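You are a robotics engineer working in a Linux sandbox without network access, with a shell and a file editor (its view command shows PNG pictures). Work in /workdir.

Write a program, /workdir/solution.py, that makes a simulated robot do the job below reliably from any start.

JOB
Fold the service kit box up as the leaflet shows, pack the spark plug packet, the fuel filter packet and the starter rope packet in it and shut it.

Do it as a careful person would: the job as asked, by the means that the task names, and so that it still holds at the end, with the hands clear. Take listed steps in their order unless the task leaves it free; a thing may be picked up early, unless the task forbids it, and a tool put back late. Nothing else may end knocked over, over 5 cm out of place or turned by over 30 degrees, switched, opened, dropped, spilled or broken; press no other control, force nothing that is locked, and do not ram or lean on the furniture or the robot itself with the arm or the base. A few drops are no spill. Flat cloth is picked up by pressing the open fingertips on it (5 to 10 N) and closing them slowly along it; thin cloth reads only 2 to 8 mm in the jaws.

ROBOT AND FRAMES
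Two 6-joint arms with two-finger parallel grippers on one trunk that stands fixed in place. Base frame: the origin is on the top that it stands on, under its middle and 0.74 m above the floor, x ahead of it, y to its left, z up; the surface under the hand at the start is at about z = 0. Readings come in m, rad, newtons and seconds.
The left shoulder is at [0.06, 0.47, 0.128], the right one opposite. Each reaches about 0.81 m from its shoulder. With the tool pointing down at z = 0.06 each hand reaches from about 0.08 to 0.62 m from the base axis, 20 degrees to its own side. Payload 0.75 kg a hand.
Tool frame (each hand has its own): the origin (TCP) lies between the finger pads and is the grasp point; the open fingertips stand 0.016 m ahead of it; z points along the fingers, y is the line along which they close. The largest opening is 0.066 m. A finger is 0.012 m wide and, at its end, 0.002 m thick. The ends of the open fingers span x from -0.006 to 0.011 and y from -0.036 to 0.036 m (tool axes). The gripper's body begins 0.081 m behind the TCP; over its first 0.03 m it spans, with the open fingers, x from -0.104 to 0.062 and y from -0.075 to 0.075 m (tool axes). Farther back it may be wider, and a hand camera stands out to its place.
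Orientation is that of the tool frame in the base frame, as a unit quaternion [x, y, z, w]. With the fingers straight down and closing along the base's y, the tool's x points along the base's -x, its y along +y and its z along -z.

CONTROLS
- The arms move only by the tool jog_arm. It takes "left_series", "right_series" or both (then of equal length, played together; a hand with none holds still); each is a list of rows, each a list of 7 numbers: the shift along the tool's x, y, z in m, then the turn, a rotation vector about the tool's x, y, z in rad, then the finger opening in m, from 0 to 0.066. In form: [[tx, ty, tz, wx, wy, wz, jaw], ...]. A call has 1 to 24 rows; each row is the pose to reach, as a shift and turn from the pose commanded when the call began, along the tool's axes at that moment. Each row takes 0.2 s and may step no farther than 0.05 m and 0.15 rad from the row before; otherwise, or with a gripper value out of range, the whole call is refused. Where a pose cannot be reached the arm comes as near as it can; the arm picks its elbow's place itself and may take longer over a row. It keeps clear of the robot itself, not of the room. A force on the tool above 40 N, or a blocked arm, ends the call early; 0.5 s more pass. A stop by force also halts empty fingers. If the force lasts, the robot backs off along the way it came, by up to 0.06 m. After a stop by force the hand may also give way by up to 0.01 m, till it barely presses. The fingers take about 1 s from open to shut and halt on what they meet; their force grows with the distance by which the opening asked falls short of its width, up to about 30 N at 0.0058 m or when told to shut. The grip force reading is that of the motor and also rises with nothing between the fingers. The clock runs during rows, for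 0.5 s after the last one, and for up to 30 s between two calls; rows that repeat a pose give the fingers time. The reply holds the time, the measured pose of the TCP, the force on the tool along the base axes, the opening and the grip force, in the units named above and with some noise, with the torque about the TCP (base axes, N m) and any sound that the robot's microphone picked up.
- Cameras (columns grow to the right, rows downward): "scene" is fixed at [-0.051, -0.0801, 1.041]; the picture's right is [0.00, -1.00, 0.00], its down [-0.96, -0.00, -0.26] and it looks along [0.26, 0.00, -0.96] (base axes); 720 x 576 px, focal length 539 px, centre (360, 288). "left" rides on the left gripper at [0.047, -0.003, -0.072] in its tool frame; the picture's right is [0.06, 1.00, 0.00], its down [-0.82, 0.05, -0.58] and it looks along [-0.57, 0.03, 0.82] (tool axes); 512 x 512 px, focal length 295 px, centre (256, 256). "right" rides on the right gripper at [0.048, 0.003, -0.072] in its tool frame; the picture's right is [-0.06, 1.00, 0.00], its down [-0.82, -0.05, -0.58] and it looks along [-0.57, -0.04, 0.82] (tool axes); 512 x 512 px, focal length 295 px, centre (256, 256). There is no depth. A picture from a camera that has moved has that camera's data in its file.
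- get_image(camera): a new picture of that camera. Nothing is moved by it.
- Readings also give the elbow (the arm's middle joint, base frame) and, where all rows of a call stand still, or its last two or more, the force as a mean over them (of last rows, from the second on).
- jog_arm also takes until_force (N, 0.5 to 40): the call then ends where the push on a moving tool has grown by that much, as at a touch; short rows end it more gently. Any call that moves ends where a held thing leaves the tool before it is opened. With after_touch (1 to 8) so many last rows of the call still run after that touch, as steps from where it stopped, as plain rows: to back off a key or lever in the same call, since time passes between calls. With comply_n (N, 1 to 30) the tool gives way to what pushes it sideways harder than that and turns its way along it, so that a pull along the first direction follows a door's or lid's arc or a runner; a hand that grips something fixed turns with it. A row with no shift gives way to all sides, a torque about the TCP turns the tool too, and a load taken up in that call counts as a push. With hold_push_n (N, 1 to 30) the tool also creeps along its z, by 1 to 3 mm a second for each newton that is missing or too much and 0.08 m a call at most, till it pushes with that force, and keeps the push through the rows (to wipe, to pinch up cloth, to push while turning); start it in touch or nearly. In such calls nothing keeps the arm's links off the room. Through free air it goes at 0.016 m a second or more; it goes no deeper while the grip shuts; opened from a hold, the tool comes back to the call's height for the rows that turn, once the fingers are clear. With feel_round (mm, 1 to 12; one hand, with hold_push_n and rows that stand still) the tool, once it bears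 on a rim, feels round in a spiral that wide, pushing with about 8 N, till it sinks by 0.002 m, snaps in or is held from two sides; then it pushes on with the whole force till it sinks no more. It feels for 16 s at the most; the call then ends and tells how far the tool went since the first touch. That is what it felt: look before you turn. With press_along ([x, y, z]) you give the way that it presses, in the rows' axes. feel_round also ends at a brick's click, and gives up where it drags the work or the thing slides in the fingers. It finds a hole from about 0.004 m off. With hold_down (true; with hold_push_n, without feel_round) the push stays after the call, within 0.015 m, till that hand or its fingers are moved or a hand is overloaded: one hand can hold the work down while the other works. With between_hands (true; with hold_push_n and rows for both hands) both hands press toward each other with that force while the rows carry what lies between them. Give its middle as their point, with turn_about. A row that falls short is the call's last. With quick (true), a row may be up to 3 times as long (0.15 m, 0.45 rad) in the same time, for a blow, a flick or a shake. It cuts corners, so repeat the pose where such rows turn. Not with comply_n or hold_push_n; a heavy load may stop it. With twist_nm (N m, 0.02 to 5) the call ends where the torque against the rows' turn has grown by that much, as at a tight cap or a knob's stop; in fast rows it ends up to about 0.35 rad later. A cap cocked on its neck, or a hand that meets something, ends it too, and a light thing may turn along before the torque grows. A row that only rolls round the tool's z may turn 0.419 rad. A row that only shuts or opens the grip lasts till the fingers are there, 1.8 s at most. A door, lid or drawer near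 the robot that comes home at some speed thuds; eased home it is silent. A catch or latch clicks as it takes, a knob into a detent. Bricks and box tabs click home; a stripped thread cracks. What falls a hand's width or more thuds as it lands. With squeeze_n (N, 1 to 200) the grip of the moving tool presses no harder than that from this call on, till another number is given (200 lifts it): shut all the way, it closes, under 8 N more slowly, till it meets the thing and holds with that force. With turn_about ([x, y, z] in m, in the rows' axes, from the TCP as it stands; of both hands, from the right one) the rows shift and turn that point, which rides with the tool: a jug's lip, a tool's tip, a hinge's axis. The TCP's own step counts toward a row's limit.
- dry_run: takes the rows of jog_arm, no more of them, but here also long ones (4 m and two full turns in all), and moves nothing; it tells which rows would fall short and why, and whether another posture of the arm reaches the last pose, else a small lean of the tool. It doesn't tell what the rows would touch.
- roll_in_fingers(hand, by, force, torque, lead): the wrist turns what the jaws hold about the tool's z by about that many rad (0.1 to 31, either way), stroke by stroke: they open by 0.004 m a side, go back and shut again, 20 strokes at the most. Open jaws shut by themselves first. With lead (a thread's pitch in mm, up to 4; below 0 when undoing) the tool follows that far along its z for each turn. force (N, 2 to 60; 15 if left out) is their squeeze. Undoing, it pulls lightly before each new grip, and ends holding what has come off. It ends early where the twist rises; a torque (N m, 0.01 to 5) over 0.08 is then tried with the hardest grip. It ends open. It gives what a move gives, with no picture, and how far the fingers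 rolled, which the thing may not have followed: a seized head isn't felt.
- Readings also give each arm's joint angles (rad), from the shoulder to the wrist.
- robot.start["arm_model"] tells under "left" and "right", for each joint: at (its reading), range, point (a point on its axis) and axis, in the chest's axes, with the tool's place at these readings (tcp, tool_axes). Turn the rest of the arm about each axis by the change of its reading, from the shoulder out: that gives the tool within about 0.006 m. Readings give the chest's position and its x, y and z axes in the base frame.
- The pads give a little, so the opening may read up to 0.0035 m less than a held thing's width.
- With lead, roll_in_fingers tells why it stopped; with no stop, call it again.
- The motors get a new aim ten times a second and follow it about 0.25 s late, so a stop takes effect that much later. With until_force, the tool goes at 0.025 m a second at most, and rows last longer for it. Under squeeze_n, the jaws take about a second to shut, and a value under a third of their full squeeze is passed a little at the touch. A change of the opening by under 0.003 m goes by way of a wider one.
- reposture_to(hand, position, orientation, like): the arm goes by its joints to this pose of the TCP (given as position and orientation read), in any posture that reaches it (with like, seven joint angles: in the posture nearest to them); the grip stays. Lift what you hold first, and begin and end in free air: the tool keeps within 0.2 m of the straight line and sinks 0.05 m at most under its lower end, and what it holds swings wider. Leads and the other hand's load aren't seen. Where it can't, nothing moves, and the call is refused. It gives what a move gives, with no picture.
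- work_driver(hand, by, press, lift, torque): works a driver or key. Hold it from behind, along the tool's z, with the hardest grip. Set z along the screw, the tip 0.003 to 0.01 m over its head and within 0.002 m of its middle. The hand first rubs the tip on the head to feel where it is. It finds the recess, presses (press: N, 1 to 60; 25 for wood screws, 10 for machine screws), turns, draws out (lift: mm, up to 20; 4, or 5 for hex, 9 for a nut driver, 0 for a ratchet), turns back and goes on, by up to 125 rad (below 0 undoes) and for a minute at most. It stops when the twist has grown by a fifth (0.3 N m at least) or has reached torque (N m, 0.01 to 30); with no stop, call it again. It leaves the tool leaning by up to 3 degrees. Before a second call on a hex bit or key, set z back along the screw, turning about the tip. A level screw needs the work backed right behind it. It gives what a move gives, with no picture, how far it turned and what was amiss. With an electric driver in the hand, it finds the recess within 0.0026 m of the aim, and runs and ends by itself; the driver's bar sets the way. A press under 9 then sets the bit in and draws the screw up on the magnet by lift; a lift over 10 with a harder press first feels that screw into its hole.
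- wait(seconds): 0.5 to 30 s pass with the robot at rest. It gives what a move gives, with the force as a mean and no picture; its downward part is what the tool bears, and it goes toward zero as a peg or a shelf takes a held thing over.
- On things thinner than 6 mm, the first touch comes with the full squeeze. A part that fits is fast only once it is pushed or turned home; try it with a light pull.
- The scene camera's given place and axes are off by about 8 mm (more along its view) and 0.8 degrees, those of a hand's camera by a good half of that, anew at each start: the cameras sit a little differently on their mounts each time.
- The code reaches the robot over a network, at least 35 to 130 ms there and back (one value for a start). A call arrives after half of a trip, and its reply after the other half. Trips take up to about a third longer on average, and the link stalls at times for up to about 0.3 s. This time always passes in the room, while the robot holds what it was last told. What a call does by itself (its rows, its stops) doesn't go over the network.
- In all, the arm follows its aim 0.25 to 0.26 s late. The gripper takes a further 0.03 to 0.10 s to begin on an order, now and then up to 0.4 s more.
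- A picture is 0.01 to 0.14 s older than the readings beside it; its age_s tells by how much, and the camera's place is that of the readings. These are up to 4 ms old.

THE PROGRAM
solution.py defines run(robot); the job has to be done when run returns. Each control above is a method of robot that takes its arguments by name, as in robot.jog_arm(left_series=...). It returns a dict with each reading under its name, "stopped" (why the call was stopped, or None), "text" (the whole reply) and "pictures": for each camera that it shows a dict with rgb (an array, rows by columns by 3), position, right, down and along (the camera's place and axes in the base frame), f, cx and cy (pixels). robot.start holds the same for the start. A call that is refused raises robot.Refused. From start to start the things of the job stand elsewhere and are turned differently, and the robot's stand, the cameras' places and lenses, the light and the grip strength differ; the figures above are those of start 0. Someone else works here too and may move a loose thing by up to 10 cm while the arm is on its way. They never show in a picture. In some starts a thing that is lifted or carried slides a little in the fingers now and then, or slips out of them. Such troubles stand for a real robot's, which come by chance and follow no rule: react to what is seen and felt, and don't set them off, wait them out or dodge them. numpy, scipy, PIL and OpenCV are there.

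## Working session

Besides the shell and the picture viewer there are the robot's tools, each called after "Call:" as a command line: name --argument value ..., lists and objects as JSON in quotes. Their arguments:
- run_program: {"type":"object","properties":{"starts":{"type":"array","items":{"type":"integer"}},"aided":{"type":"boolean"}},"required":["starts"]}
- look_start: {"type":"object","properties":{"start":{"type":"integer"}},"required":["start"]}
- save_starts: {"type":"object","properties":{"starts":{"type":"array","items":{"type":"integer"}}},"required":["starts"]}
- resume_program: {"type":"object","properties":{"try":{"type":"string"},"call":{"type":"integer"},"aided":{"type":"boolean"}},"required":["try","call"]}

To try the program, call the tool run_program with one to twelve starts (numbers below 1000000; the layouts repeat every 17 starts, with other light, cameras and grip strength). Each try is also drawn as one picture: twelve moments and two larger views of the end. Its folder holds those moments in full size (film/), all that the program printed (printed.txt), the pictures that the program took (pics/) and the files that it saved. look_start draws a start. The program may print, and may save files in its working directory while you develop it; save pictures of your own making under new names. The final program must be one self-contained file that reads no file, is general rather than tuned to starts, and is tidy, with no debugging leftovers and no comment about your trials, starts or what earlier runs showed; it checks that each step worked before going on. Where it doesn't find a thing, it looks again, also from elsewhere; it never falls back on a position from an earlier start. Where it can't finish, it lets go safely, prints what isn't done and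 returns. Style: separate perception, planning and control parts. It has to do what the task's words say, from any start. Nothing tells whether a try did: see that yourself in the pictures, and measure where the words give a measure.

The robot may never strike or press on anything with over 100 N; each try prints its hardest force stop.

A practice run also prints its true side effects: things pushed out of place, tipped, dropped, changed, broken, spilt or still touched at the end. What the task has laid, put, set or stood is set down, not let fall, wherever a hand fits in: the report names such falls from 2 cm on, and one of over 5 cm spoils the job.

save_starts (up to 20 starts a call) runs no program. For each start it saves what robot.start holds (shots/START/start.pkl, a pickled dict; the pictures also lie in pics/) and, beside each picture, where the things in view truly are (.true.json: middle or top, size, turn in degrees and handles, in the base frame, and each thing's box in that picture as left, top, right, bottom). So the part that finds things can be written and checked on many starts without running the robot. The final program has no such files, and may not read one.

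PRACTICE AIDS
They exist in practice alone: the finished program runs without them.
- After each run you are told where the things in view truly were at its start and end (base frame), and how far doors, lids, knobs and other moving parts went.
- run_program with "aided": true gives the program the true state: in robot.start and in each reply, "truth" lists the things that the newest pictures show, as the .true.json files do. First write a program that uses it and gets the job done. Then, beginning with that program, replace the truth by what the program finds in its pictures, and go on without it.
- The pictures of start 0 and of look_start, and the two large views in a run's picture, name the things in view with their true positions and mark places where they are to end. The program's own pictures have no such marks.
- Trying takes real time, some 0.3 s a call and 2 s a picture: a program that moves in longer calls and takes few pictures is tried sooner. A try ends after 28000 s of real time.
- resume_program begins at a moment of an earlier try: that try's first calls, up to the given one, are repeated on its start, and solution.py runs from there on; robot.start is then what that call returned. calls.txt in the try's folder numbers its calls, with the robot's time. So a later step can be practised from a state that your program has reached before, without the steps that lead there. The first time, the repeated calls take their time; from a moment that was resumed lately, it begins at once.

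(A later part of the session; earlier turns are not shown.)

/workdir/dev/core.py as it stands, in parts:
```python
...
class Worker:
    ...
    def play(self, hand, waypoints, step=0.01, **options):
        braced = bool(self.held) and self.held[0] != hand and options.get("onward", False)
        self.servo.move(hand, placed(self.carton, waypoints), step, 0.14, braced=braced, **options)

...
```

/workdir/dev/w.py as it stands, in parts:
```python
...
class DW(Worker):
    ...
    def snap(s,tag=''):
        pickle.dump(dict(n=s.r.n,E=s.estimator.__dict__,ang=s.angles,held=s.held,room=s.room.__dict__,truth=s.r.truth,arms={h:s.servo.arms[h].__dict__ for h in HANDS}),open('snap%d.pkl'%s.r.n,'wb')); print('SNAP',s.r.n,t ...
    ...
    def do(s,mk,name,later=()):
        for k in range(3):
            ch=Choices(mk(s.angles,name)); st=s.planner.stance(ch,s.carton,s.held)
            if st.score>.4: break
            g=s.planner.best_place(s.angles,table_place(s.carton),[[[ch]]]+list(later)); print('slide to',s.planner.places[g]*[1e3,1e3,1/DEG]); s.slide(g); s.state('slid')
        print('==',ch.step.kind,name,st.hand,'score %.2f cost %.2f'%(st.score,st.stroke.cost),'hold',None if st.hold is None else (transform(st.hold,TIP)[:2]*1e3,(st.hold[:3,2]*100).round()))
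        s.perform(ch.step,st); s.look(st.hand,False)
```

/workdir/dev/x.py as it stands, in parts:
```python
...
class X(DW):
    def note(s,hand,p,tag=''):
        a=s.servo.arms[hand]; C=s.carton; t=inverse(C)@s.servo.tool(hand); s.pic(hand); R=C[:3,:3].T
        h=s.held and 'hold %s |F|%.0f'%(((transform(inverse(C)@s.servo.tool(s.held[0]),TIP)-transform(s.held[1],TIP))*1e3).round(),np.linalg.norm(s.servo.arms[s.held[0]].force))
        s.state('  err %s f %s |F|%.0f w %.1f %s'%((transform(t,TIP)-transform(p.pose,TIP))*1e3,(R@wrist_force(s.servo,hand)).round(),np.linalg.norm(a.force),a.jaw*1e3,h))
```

```bash
cd /workdir && cat src/50_servo.py src/60_job.py
```

```text
# ======================================================================================
# Control: the arms
# ======================================================================================


class Trouble(Exception):
    """A step did not work."""


class Arm:
    """One arm's latest readings, its last command, and a learnt model of how it trails commands."""

    def __init__(self, hand):
        self.hand = hand
        self.command, self.jaw_command = None, JAW_OPEN
        self.exact = False              # whether the command is known, not guessed
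        self.heading = np.zeros(6)
        self.aim = None                 # the last waypoint that was asked for
        # per joint: lag by friction (rad) and sag per unit of gravity torque (rad per N m)
        self.trail = np.array([[2.4, 0], [17.5, -3.6], [7, -1.9], [2, -20], [3, -16], [4, 0]]) / 1000
        self.trail_spread = np.array([np.diag([a, b]) ** 2.0 for a, b in
                                      np.array([[1, 0], [3, 0.5], [2, 0.5], [1, 8], [1, 6], [1.5, 0]]) / 1000])

    def read(self, reply):
        self.read_pose = pose(reply[self.hand + "_position"],
                              Rotation.from_quat(reply[self.hand + "_orientation"]).as_matrix())
        self.read_joints = np.delete(reply[self.hand + "_joint angles"], 2)
        self.jaw = reply[self.hand + "_grip_width"]
        self.force = np.array(reply[self.hand + "_contact_force"])

    def lead(self, joints, heading):
        """How far the command must lie beyond joints for the arm to get there."""
        return self.trail[:, 0] * heading + self.trail[:, 1] * gravity_torque(self.hand, joints)

    def learn(self, moving):
        """Refine the trailing model from where the joints that were moving have come to rest."""
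        lag = solve_joints(self.hand, self.command) - self.read_joints
        for j, terms in enumerate(np.column_stack([self.heading, gravity_torque(self.hand, self.read_joints)])):
            if moving[j]:
                gain = self.trail_spread[j] @ terms / (terms @ self.trail_spread[j] @ terms + 0.002 ** 2)
                self.trail[j] += gain * np.clip(lag[j] - terms @ self.trail[j], -0.006, 0.006)
                self.trail_spread[j] -= np.outer(gain, terms @ self.trail_spread[j])


class Servo:
    """Moves the true tool poses along given paths, allowing for joint offsets, friction and sag."""

    ROWS = 24
    SAFE_READING = 34       # N; the robot stops at 40

    def __init__(self, robot, estimator):
        self.robot, self.estimator = robot, estimator
        self.arms = {hand: Arm(hand) for hand in HANDS}
        self.heard = []
        self._read(robot.start)
        for hand in HANDS:
            self.guess_command(hand)

    def _read(self, reply):
        self.reply = reply
        for arm in self.arms.values():
            arm.read(reply)

    def guess_command(self, hand, heading=np.zeros(6)):
        arm = self.arms[hand]
        arm.command, arm.exact = forward(hand, arm.read_joints + arm.lead(arm.read_joints, heading)), False

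    def joints(self, hand):
        return solve_joints(hand, self.tool(hand))

    def tool(self, hand):
        arm = self.arms[hand]
        return self.estimator.corrected(hand, arm.read_joints, arm.read_pose)

    def view(self, camera, picture=None):
        picture = picture or self.robot.get_image(camera=camera)["pictures"][camera]
        if camera == "scene":
            return View(camera, picture)
        arm = self.arms[camera]
        return View(camera, picture, arm.read_joints, arm.read_pose, arm.jaw)

    def wait(self, seconds):
        self._read(self.robot.wait(seconds=seconds))

    def reposture(self, hand, joints):
        """Go by the joints to a posture; this also makes the commanded pose known exactly."""
        arm = self.arms[hand]
        target = joints - self.estimator.offsets(hand)
        arm.heading = np.sign(target - arm.read_joints)
        target = target + arm.lead(target, arm.heading)
        T = forward(hand, target)
        self._read(self.robot.reposture_to(hand=hand, position=T[:3, 3].tolist(), like=np.insert(target, 2, 0).tolist(),
                                           orientation=Rotation.from_matrix(T[:3, :3]).as_quat().tolist()))
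        arm.command, arm.exact = T, True

    def _targets(self, hand, path, onward):
        """Commanded poses, jaw openings and joint headings that make the arm pass through path."""
        arm, offsets, rows = self.arms[hand], self.estimator.offsets(hand), []
        before = anchor = solve_joints(hand, arm.aim.pose) - offsets if onward else arm.read_joints
        heading = arm.heading
        for joints, jaw, force in path:
            yielding, joints = joint_yield(hand, joints, force), joints - offsets
            change = joints - anchor
            moving = np.abs(change) > 0.0012
            heading, anchor = np.where(moving, np.sign(change), heading), np.where(moving, joints, anchor)
            if np.abs(joints - before).max() < 1e-5:
                heading = np.where(np.abs(yielding) > 0.002, np.sign(yielding), heading)
            if force.any():
                shares = np.linspace(1, 0.3, 15)
                readings = np.linalg.norm(np.outer(shares, force) + friction_force(hand, joints, heading), axis=1)
                yielding = yielding * shares[np.argmin(np.maximum(readings, self.SAFE_READING))]
            rows.append((forward(hand, joints + arm.lead(joints, heading) + yielding), jaw, heading, np.abs(change) > 0.004))
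            before = joints
        return rows

    def _play(self, targets, options):
        """Send the targets, cut into rows of allowed length, in as few calls as may be."""
        commands, rows = {hand: self.arms[hand].command for hand in targets}, []
        for k in range(max(map(len, targets.values()))):
            due = {hand: path[min(k, len(path) - 1)] for hand, path in targets.items()}
            steps = np.array([pose_step(commands[hand], due[hand][0]) for hand in due])
            parts = int((np.linalg.norm(steps.reshape(-1, 2, 3), axis=2) / [0.048, 0.145]).max()) + 1
            rows += [{hand: (blend(commands[hand], target[0], (i + 1) / parts), *target[1:3]) for hand, target in due.items()}
                     for i in range(parts)]
            commands = {hand: target[0] for hand, target in due.items()}
        for first in range(0, len(rows), self.ROWS):
            batch = rows[first:first + self.ROWS]
            self._read(self.robot.jog_arm(**options, **{
                hand + "_series": [[*pose_step(self.arms[hand].command, row[hand][0]).tolist(), float(row[hand][1])] for row in batch]
                for hand in targets}))
            for hand, row in batch[-1].items():
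                self.arms[hand].command, self.arms[hand].jaw_command, self.arms[hand].heading = row
            if self.reply["stopped"] or any("out of reach" in key for key in self.reply):
                for hand in targets:
                    self.guess_command(hand)
                raise Trouble("the arm stopped: %s" % (self.reply["stopped"] or "a pose was out of reach"))

    def follow(self, paths, free=False, onward=False, **options):
        """Play {hand: [(true joint angles, jaw, force to exert), ...]}, one entry a row; free says that nothing is touched."""
        targets = {hand: self._targets(hand, path, onward) for hand, path in paths.items()}
        for hand, path in paths.items():
            self.arms[hand].aim = Waypoint(forward(hand, path[-1][0]), *path[-1][1:])
        self._play(targets, options)
        if free:
            for hand, rows in targets.items():
                if self.arms[hand].exact:
                    self.arms[hand].learn(rows[-1][3])

    def straight(self, hand, waypoints, step=0.02, turn=0.1, start=None):
        """Rows along straight tool moves through waypoints."""
        last, path = start or Waypoint(self.tool(hand), self.arms[hand].jaw_command), []
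        for point in waypoints:
            point = Waypoint(*point)
            point = point._replace(jaw=last.jaw if point.jaw is None else point.jaw)
            move = pose_step(last.pose, point.pose)
            n = max(1, int(np.ceil(max(np.linalg.norm(move[:3]) / step, np.linalg.norm(move[3:]) / turn,
                                       abs(point.jaw - last.jaw) / 0.012, np.linalg.norm(point.force - last.force) / 6))))
            path += [(solve_joints(hand, blend(last.pose, point.pose, t)), last.jaw + t * (point.jaw - last.jaw),
                      last.force + t * (point.force - last.force)) for t in np.arange(1, n + 1) / n]
            last = point
        return path

    def move(self, hand, waypoints, step=0.02, turn=0.1, free=False, onward=False, braced=False, **options):
        """onward goes on from the last waypoint, not from where the tool is; braced has the other hand, which is
        pressing down, push against this one's sideways forces."""
        paths = {hand: self.straight(hand, waypoints, step, turn, self.arms[hand].aim if onward else None)}
        if braced:
            T, jaw, _ = self.arms[OTHER[hand]].aim
            paths[OTHER[hand]] = [(solve_joints(OTHER[hand], T), jaw, bracing(force)) for _, _, force in paths[hand]]
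        self.follow(paths, free, onward, **options)

    def settle(self, hand, T, within=0.0012):
        """Correct what is left of the error at T, in free air."""
        for _ in range(3):
            if np.linalg.norm(self.tool(hand)[:3, 3] - T[:3, 3]) < within:
                return
            self.move(hand, [(T, None)])

    def grip(self, hand, jaw, **options):
        arm = self.arms[hand]
        self._play({hand: [(arm.command, jaw, arm.heading)] * 2}, options)


# ======================================================================================
# Control: the job
# ======================================================================================


class Worker:
    """Moves the hands about the room and does single steps on the carton."""

    def __init__(self, robot):
        self.estimator, self.room = Estimator(), Room()
        self.servo, self.planner = Servo(robot, self.estimator), Planner(self.room, self.estimator)
        self.angles = dict(FLAT)
        self.held = None            # the hand that presses the carton down, and its pose on the carton

    @property
    def carton(self):
        return self.estimator.carton

    # ---- free moves ----

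    def obstacles(self, hand):
        other = OTHER[hand]
        return np.vstack([carton_balls(self.angles, table=self.carton), self.room.packet_balls(self.room.packets),
                          arm_balls(other, self.servo.joints(other), self.servo.arms[other].jaw)])

    def go(self, hand, point, may_park=True):
        """Take a hand through free air to a waypoint; the other hand makes room if it has to."""
        arm, goal, other = self.servo.arms[hand], solve_joints(hand, point.pose), OTHER[hand]
        may_park = may_park and not (self.held and self.held[0] == other)
        if may_park and gap_between(arm_balls(hand, goal, JAW_OPEN), arm_balls(other, self.servo.joints(other), JAW_OPEN)) < 0.03:
            self.park(other)
        rows = self.planner.transit(hand, self.servo.joints(hand), goal, (arm.jaw, point.jaw), self.obstacles(hand))
        if rows is None and may_park:
            self.park(other)
            rows = self.planner.transit(hand, self.servo.joints(hand), goal, (arm.jaw, point.jaw), self.obstacles(hand))
        if rows is None:
            raise Trouble("the %s hand has no free way" % hand)
        self.servo.follow({hand: [(q, point.jaw, NO_FORCE) for q in rows]}, free=True)

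    def park(self, hand):
        if self.held and self.held[0] == hand:
            self.let_go()
        if np.abs(self.servo.tool(hand) - Planner.PARKED[hand]).max() > 0.08:
            self.go(hand, Waypoint(Planner.PARKED[hand], JAW_OPEN), may_park=False)

    def play(self, hand, waypoints, step=0.01, **options):
        braced = bool(self.held) and self.held[0] != hand and options.get("onward", False)
        self.servo.move(hand, placed(self.carton, waypoints), step, 0.14, braced=braced, **options)

    # ---- holding the carton down ----

    def press(self, hand, point):
        """Touch down lightly, then press from the height that was felt; gives the waypoint at that height."""
        self.play(hand, [Waypoint(raised(point.pose, 0.007), point.jaw), Waypoint(point.pose, point.jaw),
                         Waypoint(point.pose, point.jaw, -5 * EZ)], 0.006)
        felt = self.servo.tool(hand)[2, 3] - point.pose[2, 3]
        if felt > 0.008:
            raise Trouble("the %s hand came down on something" % hand)
        point = point._replace(pose=raised(point.pose, felt))
        self.play(hand, [point._replace(force=-5 * EZ), point], onward=True)
        return point

    def hold(self, hand, T):
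        self.go(hand, Waypoint(self.carton @ raised(T, HOVER), 0.045))
        self.look(hand)
        self.play(hand, [Waypoint(raised(T, 0.014), 0.0)], free=True)
        self.press(hand, Waypoint(T, 0.0, bracing(NO_FORCE)))
        self.held = hand, T

    def let_go(self):
        if self.held:
            hand, self.held = self.held[0], None
            here = self.servo.tool(hand)
            self.servo.move(hand, [(here, None), (raised(here, HOVER), None)], 0.012)

    # ---- strokes ----

    def perform(self, step, stance):
        hand, legs = stance.hand, stance.stroke.legs
        if not (self.held and self.held[0] != hand and np.allclose(self.held[1], stance.hold)):
            self.let_go()
            self.park(hand)
            self.hold(OTHER[hand], stance.hold)
        self.go(hand, placed(self.carton, legs["hover"])[0])
        self.look(hand)
        getattr(self, "_" + step.kind)(hand, legs)
        self.angles = dict(step.shapes[-1])

    def _lift(self, hand, legs):
        self.play(hand, legs["hover"] + legs["reach"][:1])
        self.play(hand, legs["reach"][1:], 0.003, onward=True)
        self.note(hand, legs["reach"][-1])
        self.play(hand, legs["rise"], onward=True)
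        self.note(hand, legs["rise"][-1])
        self.play(hand, legs["leave"], onward=True)

    def _fold(self, hand, legs):
        self.play(hand, legs["reach"])
        self.play(hand, legs["fold"], 0.006, onward=True)
        self.note(hand, legs["fold"][-1])
        self.play(hand, legs["leave"], onward=True)

    def _ear(self, hand, legs):
        self.play(hand, legs["reach"])
        self.servo.grip(hand, 0.0, squeeze_n=12)
        self.play(hand, legs["fold"])
        self.note(hand, legs["fold"][-1])
        self.play(hand, legs["back"], onward=True)
        self.play(hand, legs["leave"], squeeze_n=200)

    def _roll(self, hand, legs):
        self.play(hand, legs["reach"])
        for part in (legs["fold"][:4], legs["fold"][4:], legs["roll"][:3], legs["roll"][3:]):
            self.play(hand, part, 0.004, onward=True)
            self.note(hand, part[-1])
        self.servo.grip(hand, 0.0)
        self.note(hand, legs["roll"][-1])
        self.play(hand, legs["leave"])

    # ---- sliding the carton ----

    def slide(self, goal):
        """Slide the carton to the planner's place number goal, in legs with a look after each."""
        self.let_go()
        for _ in range(16):
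            here = table_place(self.carton)
            route = self.planner.route(self.angles, here, goal)
            efforts = np.r_[0, np.cumsum(self.planner.effort(np.diff(route, axis=0)))]
            if efforts[-1] < 0.02:
                return
            room = self.planner.carton_clearance(self.angles, route[efforts < 0.2]).min()
            hand, handle, count = self.planner.slide_grip(self.angles, route[efforts < np.interp(room, [0.01, 0.05], [0.11, 0.22])])
            if hand is None:
                raise Trouble("no hand can slide the carton")
            self.park(OTHER[hand])
            self.go(hand, placed(self.carton, [handle.hover])[0])
            self.look(hand)
            self._drag(hand, handle, route[:count] + np.outer(np.linspace(1, 0, count), Planner.moves(here, table_place(self.carton))))
            self.look(hand)

    def _drag(self, hand, handle, route):
        grip = handle.grip
        if handle.pinch:
            self.play(hand, [grip])
            self.servo.grip(hand, 0.0)
            carried = Waypoint(raised(grip.pose, 0.002), 0.0)
        else:
            carried = self.press(hand, grip)
        self.servo.move(hand, [placed(T, [carried])[0] for T in table_pose(*route.T)], 0.014, 0.1, onward=True)
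        self.estimator.place_carton(table_place(self.servo.tool(hand) @ inverse(grip.pose)), 0.008, 0.05)
        self.play(hand, [Waypoint(grip.pose, grip.jaw), handle.hover], 0.012)
```

```bash
cd /workdir && cat src/20_perception.py; cat dev/x.py dev/w.py dev/h.py
```

```text
# ======================================================================================
# Perception
# ======================================================================================


class View:
    """One picture with its camera's data as given, and the colour maps drawn from it."""

    def __init__(self, camera, picture, joints=None, tool=None, jaw=None):
        self.camera, self.joints, self.tool, self.jaw = camera, joints, tool, jaw
        axes = np.column_stack([picture["right"], picture["down"], picture["along"]])
        self.given = pose(picture["position"], Rotation.from_matrix(axes).as_matrix())
        self.f, self.centre = picture["f"], np.array([picture["cx"], picture["cy"]]) - 0.5
        self.rgb = np.ascontiguousarray(picture["rgb"])
        self.size = np.array(self.rgb.shape[1::-1])
        r, g, b = np.moveaxis(self.rgb.astype(np.float32), 2, 0)
        self.tan = (r + g) / 2 - 0.75 * b          # high on card, lower on wood, near zero on the robot
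        dark = ((self.rgb.max(2) < 110) & (r - b < 0.12 * r + 8)).astype(np.uint8)
        dark = cv2.morphologyEx(dark, cv2.MORPH_OPEN, np.ones((7, 7), np.uint8))
        self.robot = cv2.dilate(dark, np.ones((9, 9), np.uint8))

    def project(self, eye, points):
        """Pixels of points seen from the camera pose eye; points behind it land far outside."""
        p = (points - eye[:3, 3]) @ eye[:3, :3]
        return np.where(p[..., 2:] > 0.01, self.f * p[..., :2] / np.maximum(p[..., 2:], 0.01) + self.centre, -1e4)

    def on_plane(self, eye, pixels, z):
        rays = lifted((np.asarray(pixels, float) - self.centre) / self.f, 1.0) @ eye[:3, :3].T
        return eye[:3, 3] + rays * (z - eye[2, 3]) / np.minimum(rays[..., 2:], -1e-3)

    def shows(self, pixels, border=3):
        return ((pixels > border) & (pixels < self.size - 1 - border)).all(-1)

    def pose_jacobian(self, eye, points):
        """Change of each pixel with a small shift and turn of the camera along its own axes."""
        x, y, z = ((points - eye[:3, 3]) @ eye[:3, :3]).T
        x, y, o = x / z, y / z, np.zeros_like(z)
        return self.f * np.stack([np.stack([-1 / z, o, x / z, x * y, -1 - x * x, y], -1),
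                                  np.stack([o, -1 / z, y / z, 1 + y * y, -x * y, -x], -1)], 1)


def sample(image, pixels, outside=0.0):
    flat = np.asarray(pixels, np.float32).reshape(-1, 2)
    padded = np.resize(flat, (-(-max(len(flat), 1) // 512), 512, 2))
    values = cv2.remap(image, padded[..., 0], padded[..., 1], cv2.INTER_LINEAR, borderValue=outside)
    return values.reshape((-1,) + image.shape[2:])[:len(flat)].reshape(np.shape(pixels)[:-1] + image.shape[2:])


def nudge(step):
    return pose(step[:3], rotation(step[3:]))


def pose_step(A, B):
    D = inverse(A) @ B
    return np.r_[D[:3, 3], rotation_vector(D[:3, :3])]


def edge_normals(view, eye, points, tangents, outward):
    """Pixels of edge points, and the picture direction across each edge that leads off its face."""
    pixels = view.project(eye, points)
    along = unit(view.project(eye, points + 1e-4 * tangents) - pixels)
    across = np.stack([along[:, 1], -along[:, 0]], -1)
    off_face = view.project(eye, points + 1e-4 * outward) - pixels
    return pixels, across * np.sign((across * off_face).sum(1, keepdims=True))


def find_steps(image, hidden, pixels, normals, reach):
    """Distance along each normal to the clearest fall in image, and how clear that fall is."""
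    offsets = np.arange(-reach - 2, reach + 2.01, 0.5)
    line = pixels[:, None] + offsets[:, None] * normals[:, None]
    v = sample(image, line)
    fall = (v[:, :-4] + v[:, 1:-3] - v[:, 3:-1] - v[:, 4:]) / 2 / np.maximum(v[:, :-4], 60)
    fall[sample(hidden, line, 1)[:, 2:-2] > 0] = 0
    offsets = offsets[2:-2]
    best = np.clip(np.argmax(fall * np.exp(-0.5 * (offsets / reach) ** 2), 1), 1, len(offsets) - 2)
    a, b, c = (fall[np.arange(len(best)), best + k] for k in (-1, 0, 1))
    return offsets[best] + 0.5 * np.clip((a - c) / (2 * np.minimum(a - 2 * b + c, -1e-6)), -1, 1), b


def hidden_by_card(eye, points, poses, skip=()):
    """Which points (carton frame) have a panel between them and the camera."""
    hidden = np.zeros(len(points), bool)
    for name, T in poses.items():
        if name in skip:
            continue
        back = inverse(T)
        a, b = transform(back, eye[:3, 3]) - CARD / 2 * EZ, transform(back, points) - CARD / 2 * EZ
        through = (a[2] * b[:, 2] < 0) & (np.abs(b[:, 2]) > 0.7 * CARD)
        if through.any():
            hits = a + (b[through] - a) * (a[2] / (a[2] - b[through, 2:]))
            hidden[through] |= inside_outline(PANELS[name].outline, hits[:, :2])
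    return hidden


def visible_edges(view, eye, angles, names):
    """Points, tangents and outward directions of the cut edges of these panels that the camera sees."""
    poses, found = panel_poses(angles), [np.zeros((0, 9))]
    for name in names:
        if name not in CUT_EDGES:
            continue
        T, (flat, tangents) = poses[name], CUT_EDGES[name]
        local_eye = transform(inverse(T), eye[:3, 3])
        points = lifted(flat, CARD if local_eye[2] > CARD / 2 else 0.0)
        steep = np.abs(unit(local_eye - points)[:, 2]) > 0.15
        tangents = lifted(tangents, 0.0)
        found.append(np.hstack([transform(T, points), tangents @ T[:3, :3].T, np.cross(tangents, EZ) @ T[:3, :3].T])[steep])
    edges = np.vstack(found)
    edges = edges[view.shows(view.project(eye, edges[:, :3]))]
    edges = edges[~hidden_by_card(eye, edges[:, :3], poses)]
    return edges[:, :3], edges[:, 3:6], edges[:, 6:]


EdgeFit = namedtuple("EdgeFit", "eye information matched share")


def fit_edges(view, start, prior, covariance, edges_from, reaches, image=None, hidden=None):
    """Camera pose that lays model edges on the picture's edges, held near prior by covariance."""
    image = view.tan if image is None else image
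    hidden = view.robot if hidden is None else hidden
    eye, stiffness = start, np.linalg.inv(covariance)
    for reach in reaches:
        points, tangents, outward = edges_from(eye)
        if len(points) < 12:
            return None
        pixels, normals = edge_normals(view, eye, points, tangents, outward)
        shift, clearness = find_steps(image, hidden, pixels, normals, reach)
        in_view = max(1, (sample(hidden, pixels, 1) == 0).sum())
        keep = clearness > 0.13
        points, normals, target = points[keep], normals[keep], (pixels + shift[:, None] * normals)[keep]
        if len(points) < 12:
            return None
        scale = max(0.5, reach / 5)
        for _ in range(4):
            miss = ((target - view.project(eye, points)) * normals).sum(1)
            J = np.einsum("ni,nij->nj", normals, view.pose_jacobian(eye, points))
            weight = 0.15 / (scale ** 2 + miss ** 2)
            information = J.T @ (J * weight[:, None])
            eye = eye @ nudge(np.linalg.solve(information + stiffness,
                                              J.T @ (weight * miss) + stiffness @ pose_step(eye, prior)))
    matched = int((np.abs(miss) < 1.0).sum())
    return EdgeFit(eye, information, matched, matched / in_view)


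def fit_edges_widely(view, prior, covariance, edges_from, **maps):
    """fit_edges from starts spread over the prior's uncertainty; the best match is returned."""
    points = edges_from(prior)[0]
    if len(points) < 12:
        return None
    J = view.pose_jacobian(prior, points).reshape(-1, 6)
    root = np.linalg.cholesky(covariance)
    _, spread, ways = np.linalg.svd(J @ root / np.sqrt(len(points)), full_matrices=False)
    widest = float(np.clip(2 * spread[0], 5, 40))
    reaches = [widest * k for k in (1, 0.7, 0.5, 0.3, 0.2) if widest * k > 4] + [4, 3]
    starts = [prior] + [prior @ nudge(root @ way * k) for k in (1.3, -1.3, 2.6, -2.6)
                        for way, pixels in zip(ways[:3], spread) if pixels * abs(k) > 5]
    best = None
    for start in starts:
        fit = fit_edges(view, start, prior, covariance, edges_from, reaches, **maps)
        if fit and (best is None or fit.matched * fit.share > best.matched * best.share):
            best = fit
        if best and best.share > 0.7 and best.matched > 100:
            break
    return best


def _finger_edges():
    found = []
    for s in (-1, 1):
        for a, b, outward in (((8.5, 33, 15.5), (-1.5, 33, 15.5), (0, -1, 0)), ((-2, 33, 13), (-6.8, 33, -14), (0, -1, 0)),
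                              ((8.7, 35, 14.3), (13.2, 43.6, -8.3), (1, 0, 0))):
            points, tangents = along_segments([np.array([a, b]) * [1e-3, s * 1e-3, 1e-3]], 0.001)
            found.append((points, tangents, np.tile(np.multiply(outward, [1, s, 1]), (len(points), 1))))
    return tuple(np.vstack(part) for part in zip(*found))


FINGER_EDGES = _finger_edges()


class Estimator:
    """Kalman filter over the arms' joint offsets, the cameras' mounting errors and the carton's place."""

    OFFSETS = {"left": slice(0, 6), "right": slice(12, 18)}
    MOUNT = {"left": slice(6, 12), "right": slice(18, 24), "scene": slice(24, 30)}
    CARTON = slice(30, 33)
    PICTURE_NOISE = np.diag(np.r_[[0.0005] * 3, [0.002] * 3] ** 2)

    def __init__(self):
        arm = [0.015, 0.012, 0.012, 0.04, 0.04, 0.04, 0.004, 0.004, 0.006, 0.007, 0.007, 0.007]
        self.state = np.zeros(33)
        self.covariance = np.diag(np.array(arm + arm + [0.008, 0.008, 0.016, 0.012, 0.012, 0.012, 1, 1, 1]) ** 2)

    @property
    def carton(self):
        return table_pose(*self.state[self.CARTON])

    def offsets(self, hand):
        return self.state[self.OFFSETS[hand]]

    def corrected(self, hand, joints, read_pose, state=None):
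        """True pose of something on the hand whose pose is read as read_pose."""
        offsets = (self.state if state is None else state)[self.OFFSETS[hand]]
        return forward(hand, joints + offsets) @ inverse(forward(hand, joints)) @ read_pose

    def eye(self, view, state=None):
        """True pose of the view's camera in the base frame."""
        state = self.state if state is None else state
        eye = view.given @ nudge(state[self.MOUNT[view.camera]])
        return eye if view.camera == "scene" else self.corrected(view.camera, view.joints, eye, state)

    def carton_eye(self, view, state=None):
        state = self.state if state is None else state
        return inverse(table_pose(*state[self.CARTON])) @ self.eye(view, state)

    def place_carton(self, place, shift, turn):
        """Take a new guess at the carton's place, that uncertain and unrelated to all else."""
        self.state[self.CARTON] = place
        self.covariance[self.CARTON, :] = self.covariance[:, self.CARTON] = 0
        self.loosen_carton(shift, turn)

    def loosen_carton(self, shift, turn):
        self.covariance[self.CARTON, self.CARTON] += np.diag([shift ** 2, shift ** 2, turn ** 2])

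    def _linearised(self, predict, state):
        eye = predict(state)
        return eye, np.stack([pose_step(eye, predict(state + 1e-5 * e)) for e in np.eye(len(state))], 1) / 1e-5

    def _fuse(self, predict, edges_from, view, least_matched, least_share, **maps):
        eye, H = self._linearised(predict, self.state)
        spread = H @ self.covariance @ H.T + self.PICTURE_NOISE
        fit = fit_edges_widely(view, eye, spread * 4, edges_from, **maps)
        if fit is None or fit.matched < least_matched or fit.share < least_share:
            return None
        noise = np.linalg.inv(fit.information + np.eye(6)) + self.PICTURE_NOISE
        state = self.state
        for _ in range(2):
            eye, H = self._linearised(predict, state)
            surprise = pose_step(eye, fit.eye) + H @ (state - self.state)
            weight = np.linalg.inv(H @ self.covariance @ H.T + noise)
            gain = self.covariance @ H.T @ weight
            state = self.state + gain @ surprise
        if surprise @ weight @ surprise > 45:
            return None
        self.state, self.covariance = state, self.covariance - gain @ H @ self.covariance
        self.covariance = (self.covariance + self.covariance.T) / 2
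        return fit

    def observe_carton(self, view, angles, names):
        """Learn from the edges of the named panels; gives the fit, or None if they were not found."""
        return self._fuse(lambda state: self.carton_eye(view, state),
                          lambda eye: visible_edges(view, eye, angles, names), view, 45, 0.45)

    def observe_fingers(self, view):
        """Learn a hand camera's mounting from the outline of the open fingertips."""
        mount = inverse(view.tool) @ view.given
        return self._fuse(lambda state: mount @ nudge(state[self.MOUNT[view.camera]]), lambda eye: FINGER_EDGES,
                          view, 90, 0.75, image=np.float32(150) - np.minimum(view.tan, 100), hidden=0 * view.robot)


from w import *
def wrist_force(S,hand):
    a=S.arms[hand]; q=a.read_joints
    tau=(solve_joints(hand,a.command)-q-a.trail[:,1]*gravity_torque(hand,q))*JOINT_STIFFNESS
    J=np.stack([joint_yield(hand,q,e)*JOINT_STIFFNESS for e in np.eye(3)],1); w=1/(a.trail[:,0]*JOINT_STIFFNESS+.1)
    return np.linalg.lstsq(J*w[:,None],tau*w,rcond=None)[0]
class X(DW):
    def note(s,hand,p,tag=''):
        a=s.servo.arms[hand]; C=s.carton; t=inverse(C)@s.servo.tool(hand); s.pic(hand); R=C[:3,:3].T
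        h=s.held and 'hold %s |F|%.0f'%(((transform(inverse(C)@s.servo.tool(s.held[0]),TIP)-transform(s.held[1],TIP))*1e3).round(),np.linalg.norm(s.servo.arms[s.held[0]].force))
        s.state('  err %s f %s |F|%.0f w %.1f %s'%((transform(t,TIP)-transform(p.pose,TIP))*1e3,(R@wrist_force(s.servo,hand)).round(),np.linalg.norm(a.force),a.jaw*1e3,h))
# dev wrapper round Worker: truth-aided look, notes, snapshots
from h import *
import json
pl=lambda t:np.array([*t['centre'][:2],t['yaw']*DEG])
class DW(Worker):
    def __init__(s,robot,snap=None,save=True):
        st=pickle.load(open('/workdir/runs/%s/snap%d.pkl'%snap,'rb')) if snap else None
        s.r=Proxy(robot,st['n'] if st else 0); Worker.__init__(s,s.r); s.save=save
        if st:
            s.estimator.__dict__.update(st['E']); s.angles=st['ang']; s.r.truth=st['truth']; s.held=st.get('held'); s.room.__dict__.update(st.get('room',{}))
            for h in HANDS: s.servo.arms[h].__dict__.update(st['arms'][h],exact=st['arms'][h].get('exact',True))
        T=s.r.truth
        if s.room.leaflet is None:
            s.room.leaflet=pl(T['box leaflet']); s.room.trinkets=[t['centre'][:2] for k,t in T.items() if 'spray' in k]
            s.room.packets={k:pl(T[k+' packet']) for k in PACKETS if k+' packet' in T}
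    def snap(s,tag=''):
        pickle.dump(dict(n=s.r.n,E=s.estimator.__dict__,ang=s.angles,held=s.held,room=s.room.__dict__,truth=s.r.truth,arms={h:s.servo.arms[h].__dict__ for h in HANDS}),open('snap%d.pkl'%s.r.n,'wb')); print('SNAP',s.r.n,tag)
    def tang(s):
        a=dict(s.angles)
        for k,t in s.r.truth.items():
            if 'now' in t and t['n']==s.r.n: a[k.replace('lid wing','wing').replace('lid flap','flap')]=t['now']*DEG
        return a
    def state(s,tag=''):
        b=s.r.truth['service kit box']
        print(s.r.n,tag,'box',b['centre'],b['yaw'],b['tilt'],' '.join('%s=%.0f'%(SHORT(k),t['now']) for k,t in s.r.truth.items() if 'now' in t and abs(t['now'])>1 and t['n']==s.r.n))
    def pic(s,cam):
        v=s.servo.view(cam)
        if s.save: pickle.dump(dict(v={k:x for k,x in v.__dict__.items() if k not in('tan','robot')},E=s.estimator.__dict__,ang=s.tang(),believed=dict(s.angles),truth=s.r.truth),open('v%03d_%s.pkl'%(s.r.n,cam),'wb'))
        return v
    def look(s,hand,quiet=True):
        v=s.pic(hand); s.angles=s.tang(); E=s.estimator; E.loosen_carton(.003,.024)
        f=E.observe_carton(v,s.angles,PANELS)
        if f is None: E.place_carton(pl(s.r.truth['service kit box']),.003,.02); f=E.observe_carton(v,s.angles,PANELS); print('   refit',f and f[2:])
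        if not quiet: s.state('look')
    def note(s,hand,p,tag=''):
        a=s.servo.arms[hand]; C=s.carton; t=inverse(C)@s.servo.tool(hand); s.pic(hand)
        s.state('  err %s F %s w %.1f'%((transform(t,TIP)-transform(p.pose,TIP))*1e3,(C[:3,:3].T@a.force).round(),a.jaw*1e3))
    def do(s,mk,name,later=()):
        for k in range(3):
            ch=Choices(mk(s.angles,name)); st=s.planner.stance(ch,s.carton,s.held)
            if st.score>.4: break
            g=s.planner.best_place(s.angles,table_place(s.carton),[[[ch]]]+list(later)); print('slide to',s.planner.places[g]*[1e3,1e3,1/DEG]); s.slide(g); s.state('slid')
        print('==',ch.step.kind,name,st.hand,'score %.2f cost %.2f'%(st.score,st.stroke.cost),'hold',None if st.hold is None else (transform(st.hold,TIP)[:2]*1e3,(st.hold[:3,2]*100).round()))
        s.perform(ch.step,st); s.look(st.hand,False)
# dev harness: proxy that logs, keeps truth, and snapshots state for resume
import sys,pickle,os,time,glob
from core import *
np.set_printoptions(precision=1,suppress=True,linewidth=220)
class Proxy:
    def __init__(s,r,n=0):
        s._r=r; s.start=r.start; s.Refused=r.Refused; s.n=n; s.truth={}; s.log=open('log.pkl','ab'); s.take(r.start)
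    def take(s,r):
        for t in r.get('truth') or []: s.truth[t['name'].replace('service kit box ','')]=dict(t,n=s.n)
    def __getattr__(s,name):
        def f(**k):
            s.n+=1; r=getattr(s._r,name)(**k); s.take(r)
            for key in r:
                if not key.startswith(('left_','right_','chest')) and 'joints allow' not in key and 'stops so far' not in key and not key.startswith('stopped') and key not in('stopped','text','t','truth','pictures','taken'): print('   [%d]'%s.n,key,r[key])
            if r['stopped']: print('   [%d] STOP'%s.n,r['stopped'])
            pickle.dump((s.n,name,k,{a:b for a,b in r.items() if a not in('pictures','text')}),s.log); s.log.flush()
            if name=='get_image':
                s.lastpic=(s.n,k['camera'])
                cv2.imwrite('c%03d_%s.png'%s.lastpic,r['pictures'][k['camera']]['rgb'][:,:,::-1])
            return r
        return f
SHORT=lambda k:''.join(w[0] for w in k.split()).upper() if ' ' in k else k
class Dev:
    def __init__(s,robot,snap=None):
        st=pickle.load(open('/workdir/runs/%s/snap%d.pkl'%snap,'rb')) if snap else None
        s.r=Proxy(robot,st['n'] if st else 0); s.E=Estimator(); s.S=Servo(s.r,s.E); s.ang=dict(FLAT); s.x={}
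        if st:
            s.E.__dict__.update(st['E']); s.ang=st['ang']; s.x=st['x']; s.r.truth=st['truth']
            for h in HANDS: s.S.arms[h].__dict__.update(st['arms'][h])
    def snap(s,tag=''):
        pickle.dump(dict(n=s.r.n,E=s.E.__dict__,ang=s.ang,x=s.x,truth=s.r.truth,arms={h:s.S.arms[h].__dict__ for h in HANDS}),open('snap%d.pkl'%s.r.n,'wb')); print('SNAP',s.r.n,tag)
    def tbox(s):
        b=s.r.truth['service kit box']; return [*b['centre'][:2],b['yaw']*DEG]
    def tang(s):
        for k,t in s.r.truth.items():
            if 'now' in t: s.ang[k.replace('lid wing','wing').replace('lid flap','flap')]=t['now']*DEG
    def state(s,tag=''):
        b=s.r.truth['service kit box']
        print(s.r.n,tag,'box',b['centre'],b['yaw'],b['tilt'],' '.join('%s%s=%.0f'%('' if t['n']==s.r.n else '~',SHORT(k),t['now']) for k,t in s.r.truth.items() if 'now' in t and abs(t['now'])>1))
    def see(s,cam,tag='',names=None,loose=.003):
        v=s.S.view(cam); s.tang(); s.E.loosen_carton(loose,loose*8)
        f=s.E.observe_carton(v,s.ang,names or PANELS)
        pickle.dump(dict(v={k:x for k,x in v.__dict__.items() if k not in('tan','robot')},E=s.E.__dict__,ang=dict(s.ang),truth=s.r.truth),open('v%03d_%s.pkl'%(s.r.n,cam),'wb'))
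        s.state('%s fit=%s'%(tag,f and '%d/%.2f'%f[2:])); return v
    def show(s,h,T=None,tag='',side=0):
        a=s.S.arms[h]; t=s.S.tool(h); tip=transform(inverse(s.E.carton)@t,fingertip(side,a.jaw))
        print(s.r.n,tag,h[0],'tip',tip*1e3,*(['err',(t-T)[:3,3]*1e3] if T is not None else []),'F',s.E.carton[:3,:3].T@a.force,'w %.1f'%(a.jaw*1e3))
```

View /workdir/start0/pics/000_scene.png

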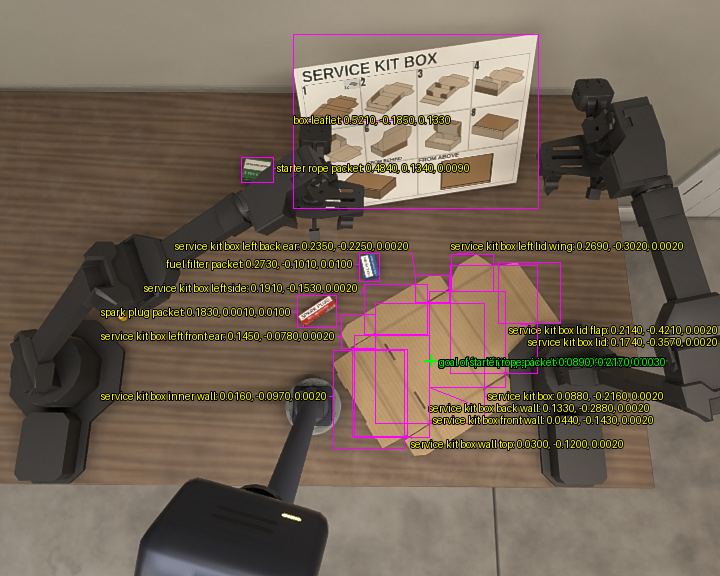

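```bash
cd /workdir && tail -30 runs/036_start4/printed.txt; ls runs/036_start4 | tr '\n' ' '; python3 dev/lg.py 036_start4 left 195 210 2>&1 | tail -20;  python3 dev/lg.py 036_start4 right 195 210 2>&1 | tail -20; cat dev/lg.py dev/mont.py
```

```text
   [206] STOP stopped in row 6 (right hand): the force on the tool passed its limit at 40 N (the readings are from after the stop); the commanded pose is now the measured one
Traceback (most recent call last):
  File "solution.py", line 6, in run
    d.do(mk,n); d.snap()
    ~~~~^^^^^^
  File "/workdir/dev/w.py", line 44, in do
    s.perform(ch.step,st); s.look(st.hand,False)
    ~~~~~~~~~^^^^^^^^^^^^
  File "/workdir/dev/core.py", line 1414, in perform
    getattr(self, "_" + step.kind)(hand, legs)
    ~~~~~~~~~~~~~~~~~~~~~~~~~~~~~~^^^^^^^^^^^^
  File "/workdir/dev/core.py", line 1427, in _fold
    self.play(hand, legs["fold"], 0.006, onward=True)
    ~~~~~~~~~^^^^^^^^^^^^^^^^^^^^^^^^^^^^^^^^^^^^^^^^
  File "/workdir/dev/core.py", line 1376, in play
    self.servo.move(hand, placed(self.carton, waypoints), step, 0.14, braced=braced, **options)
    ~~~~~~~~~~~~~~~^^^^^^^^^^^^^^^^^^^^^^^^^^^^^^^^^^^^^^^^^^^^^^^^^^^^^^^^^^^^^^^^^^^^^^^^^^^^
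  File "/workdir/dev/core.py", line 1315, in move
    self.follow(paths, free, onward, **options)
    ~~~~~~~~~~~^^^^^^^^^^^^^^^^^^^^^^^^^^^^^^^^
  File "/workdir/dev/core.py", line 1288, in follow
    self._play(targets, options)
    ~~~~~~~~~~^^^^^^^^^^^^^^^^^^
  File "/workdir/dev/core.py", line 1281, in _play
    raise Trouble("the arm stopped: %s" % (self.reply["stopped"] or "a pose was out of reach"))
core.Trouble: the arm stopped: stopped in row 6 (right hand): the force on the tool passed its limit at 40 N (the readings are from after the stop); the commanded pose is now the measured one
c130_left.png c136_right.png c141_right.png c144_right.png c148_left.png c153_right.png c158_right.png c161_right.png c166_left.png c171_right.png c174_right.png c176_right.png c178_right.png c182_right.png c187_right.png c189_right.png c194_right.png c197_left.png c203_right.png calls.txt film film.png log.pkl pics printed.txt snap144.pkl snap161.pkl snap178.pkl solution.py v130_left.pkl v136_right.pkl v141_right.pkl v144_right.pkl v148_left.pkl v153_right.pkl v158_right.pkl v161_right.pkl v166_left.pkl v171_right.pkl v174_right.pkl v176_right.pkl v178_right.pkl v182_right.pkl v187_right.pkl v189_right.pkl v194_right.pkl v197_left.pkl v203_right.pkl 195 jog_arm 0 t400 [246.8 477.  205.6] F [3.1, 0.0, -0.7] w65.4 g 0.0 [0.0, -0.56, 2.16, -0.04, 1.56, 0.04] 
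196 jog_arm 24 t406 [153.7 -73.6  57.2] F [0.9, -4.7, 4.2] w44.9 g 0.2 [1.44, 0.54, 1.42, -0.14, 0.84, 1.88] 
198 jog_arm 4 t408 [155.1 -74.2  29.6] F [-0.9, -2.5, 4.9] w0.0 g 21.0 [1.43, 0.58, 1.44, -0.14, 0.78, 1.87] 
199 jog_arm 5 t409 [155.8 -73.3  16. ] F [0.4, -5.4, 10.7] w0.0 g 21.0 [1.43, 0.6, 1.46, -0.15, 0.74, 1.88] 
200 jog_arm 3 t410 [155.9 -72.9  15.9] F [1.0, -8.6, 18.2] w0.0 g 21.3 [1.43, 0.6, 1.46, -0.15, 0.74, 1.88] 
201 jog_arm 0 t416 [155.9 -72.6  15.6] F [1.0, -10.5, 19.7] w0.0 g 21.2 [1.43, 0.6, 1.46, -0.14, 0.74, 1.88] 
202 jog_arm 0 t419 [155.8 -72.4  15.6] F [1.8, -8.7, 19.5] w0.0 g 21.0 [1.43, 0.6, 1.46, -0.14, 0.74, 1.88] 
204 jog_arm 0 t421 [155.8 -72.3  15.6] F [1.4, -8.9, 19.4] w0.0 g 21.9 [1.43, 0.6, 1.46, -0.14, 0.74, 1.88] 
205 jog_arm 24 t426 [155.9 -72.1  15.6] F [4.5, -8.8, 21.0] w0.0 g 21.2 [1.43, 0.6, 1.46, -0.14, 0.74, 1.88] 
206 jog_arm 8 t428 [157.9 -70.1  16.1] F [1.6, -0.9, 1.7] w0.0 g 21.8 [1.42, 0.59, 1.47, -0.14, 0.74, 1.88] stopped in row 6 (right hand): the force on the tool passed its limit at 40 N (the readings are from after the stop); the commanded pose is now the measured one
195 jog_arm 10 t400 [ 256.1 -464.4  208.2] F [1.0, 0.4, -8.1] w65.8 g 0.3 [0.0, -0.56, 2.15, 0.03, 1.52, 0.04] 
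196 jog_arm 0 t406 [ 256.4 -465.4  210.2] F [1.9, 1.2, -4.1] w65.8 g 0.0 [-0.0, -0.56, 2.15, 0.03, 1.52, 0.04] 
198 jog_arm 0 t408 [ 256.5 -465.4  210.6] F [2.7, 1.0, -3.9] w65.8 g 0.1 [-0.0, -0.56, 2.15, 0.03, 1.52, 0.04] 
199 jog_arm 0 t409 [ 256.8 -465.6  211. ] F [2.6, 0.1, -2.6] w65.8 g 0.0 [-0.0, -0.56, 2.15, 0.03, 1.52, 0.04] 
200 jog_arm 0 t410 [ 256.8 -465.6  211.1] F [2.6, 1.4, -3.8] w65.8 g 0.1 [-0.0, -0.57, 2.14, 0.03, 1.52, 0.04] 
201 jog_arm 24 t416 [ 150.5 -231.8  132.9] F [0.7, 1.4, 5.6] w65.8 g 0.1 [1.49, -0.23, 2.2, -0.38, 1.31, 0.44] 
202 jog_arm 10 t419 [  -3.3 -205.5   74.9] F [-0.8, 1.5, 5.8] w65.8 g 0.1 [2.17, -0.06, 2.29, -0.57, 1.13, 0.62] 
204 jog_arm 6 t421 [  11.7 -200.2   31.5] F [-4.5, -0.2, 10.4] w65.7 g 0.1 [2.12, 0.04, 2.35, -0.65, 0.97, 0.69] 
205 jog_arm 24 t426 [ 100.7 -165.2   96.4] F [-2.1, -9.9, 2.3] w30.0 g 0.2 [1.77, -0.12, 2.28, -0.65, 1.0, 0.27] 
206 jog_arm 8 t428 [ 111.2 -159.4   91.5] F [-0.5, 2.2, 0.8] w30.0 g 0.1 [1.72, -0.12, 2.29, -0.66, 0.93, 0.25] stopped in row 6 (right hand): the force on the tool passed its limit at 40 N (the readings are from after the stop); the commanded pose is now the measured one
import sys,pickle; sys.path.insert(0,'/workdir/dev')
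from core import *
np.set_printoptions(precision=1,suppress=True,linewidth=220)
def logs(run):
    f=open('/workdir/runs/%s/log.pkl'%run,'rb'); L=[]
    while True:
        try: L.append(pickle.load(f))
        except EOFError: return L
if __name__=='__main__':
    run,h=sys.argv[1:3]; a,b=(int(x) for x in sys.argv[3:5]) if len(sys.argv)>3 else (0,9999)
    for n,name,k,r in logs(run):
        if a<=n<=b and h+'_position' in r: print(n,name,len(k.get(h+'_series',[])),'t%.0f'%r['t'],np.array(r[h+'_position'])*1e3,'F',r[h+'_contact_force'],'w%.1f'%(r[h+'_grip_width']*1e3),'g',r[h+'_finger_force'],np.delete(r[h+'_joint angles'],2).round(2).tolist(),r['stopped'] or '')
import sys,cv2,numpy as np,glob,os
# usage: mont.py out cols scale files...
out,cols,sc=sys.argv[1],int(sys.argv[2]),float(sys.argv[3]); ims=[]
for f in sys.argv[4:]:
    im=cv2.imread(f); im=cv2.resize(im,None,fx=sc*512/im.shape[0],fy=sc*512/im.shape[0],interpolation=cv2.INTER_AREA)
    cv2.putText(im,os.path.basename(f)[:-4],(4,16),0,.5,(0,255,255),1); ims.append(im)
rows=[np.hstack(ims[i:i+cols]) for i in range(0,len(ims),cols)]
w=max(r.shape[1] for r in rows)
cv2.imwrite(out,np.vstack([np.pad(r,((0,0),(0,w-r.shape[1]),(0,0))) for r in rows]))
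```

```bash
cd /workdir && cat > solution.py <<'EOF'
import sys; sys.path.insert(0,'/workdir/dev')
from x import *
class Y(X):
    def _fold(s,hand,legs):
        s.snap('hover')
        s.play(hand, legs["reach"]); s.note(hand,legs['reach'][-1])
        for p in legs['fold'][1:9]:
            s.play(hand,[p],0.006,onward=True); s.note(hand,p)
def run(robot):
    d=Y(robot,('036_start4',178))
    d.do(fold_step,'inner wall')
EOF
grep -n "^17[6-9]\|^18[0-2]" runs/036_start4/calls.txt | cut -c1-150
```

```text
176:176 359.1 s get_image
177:177 361.2 s jog_arm
178:178 361.2 s get_image
179:179 365.8 s jog_arm
180:180 371.4 s jog_arm
181:181 376.0 s jog_arm
182:182 376.1 s get_image
```

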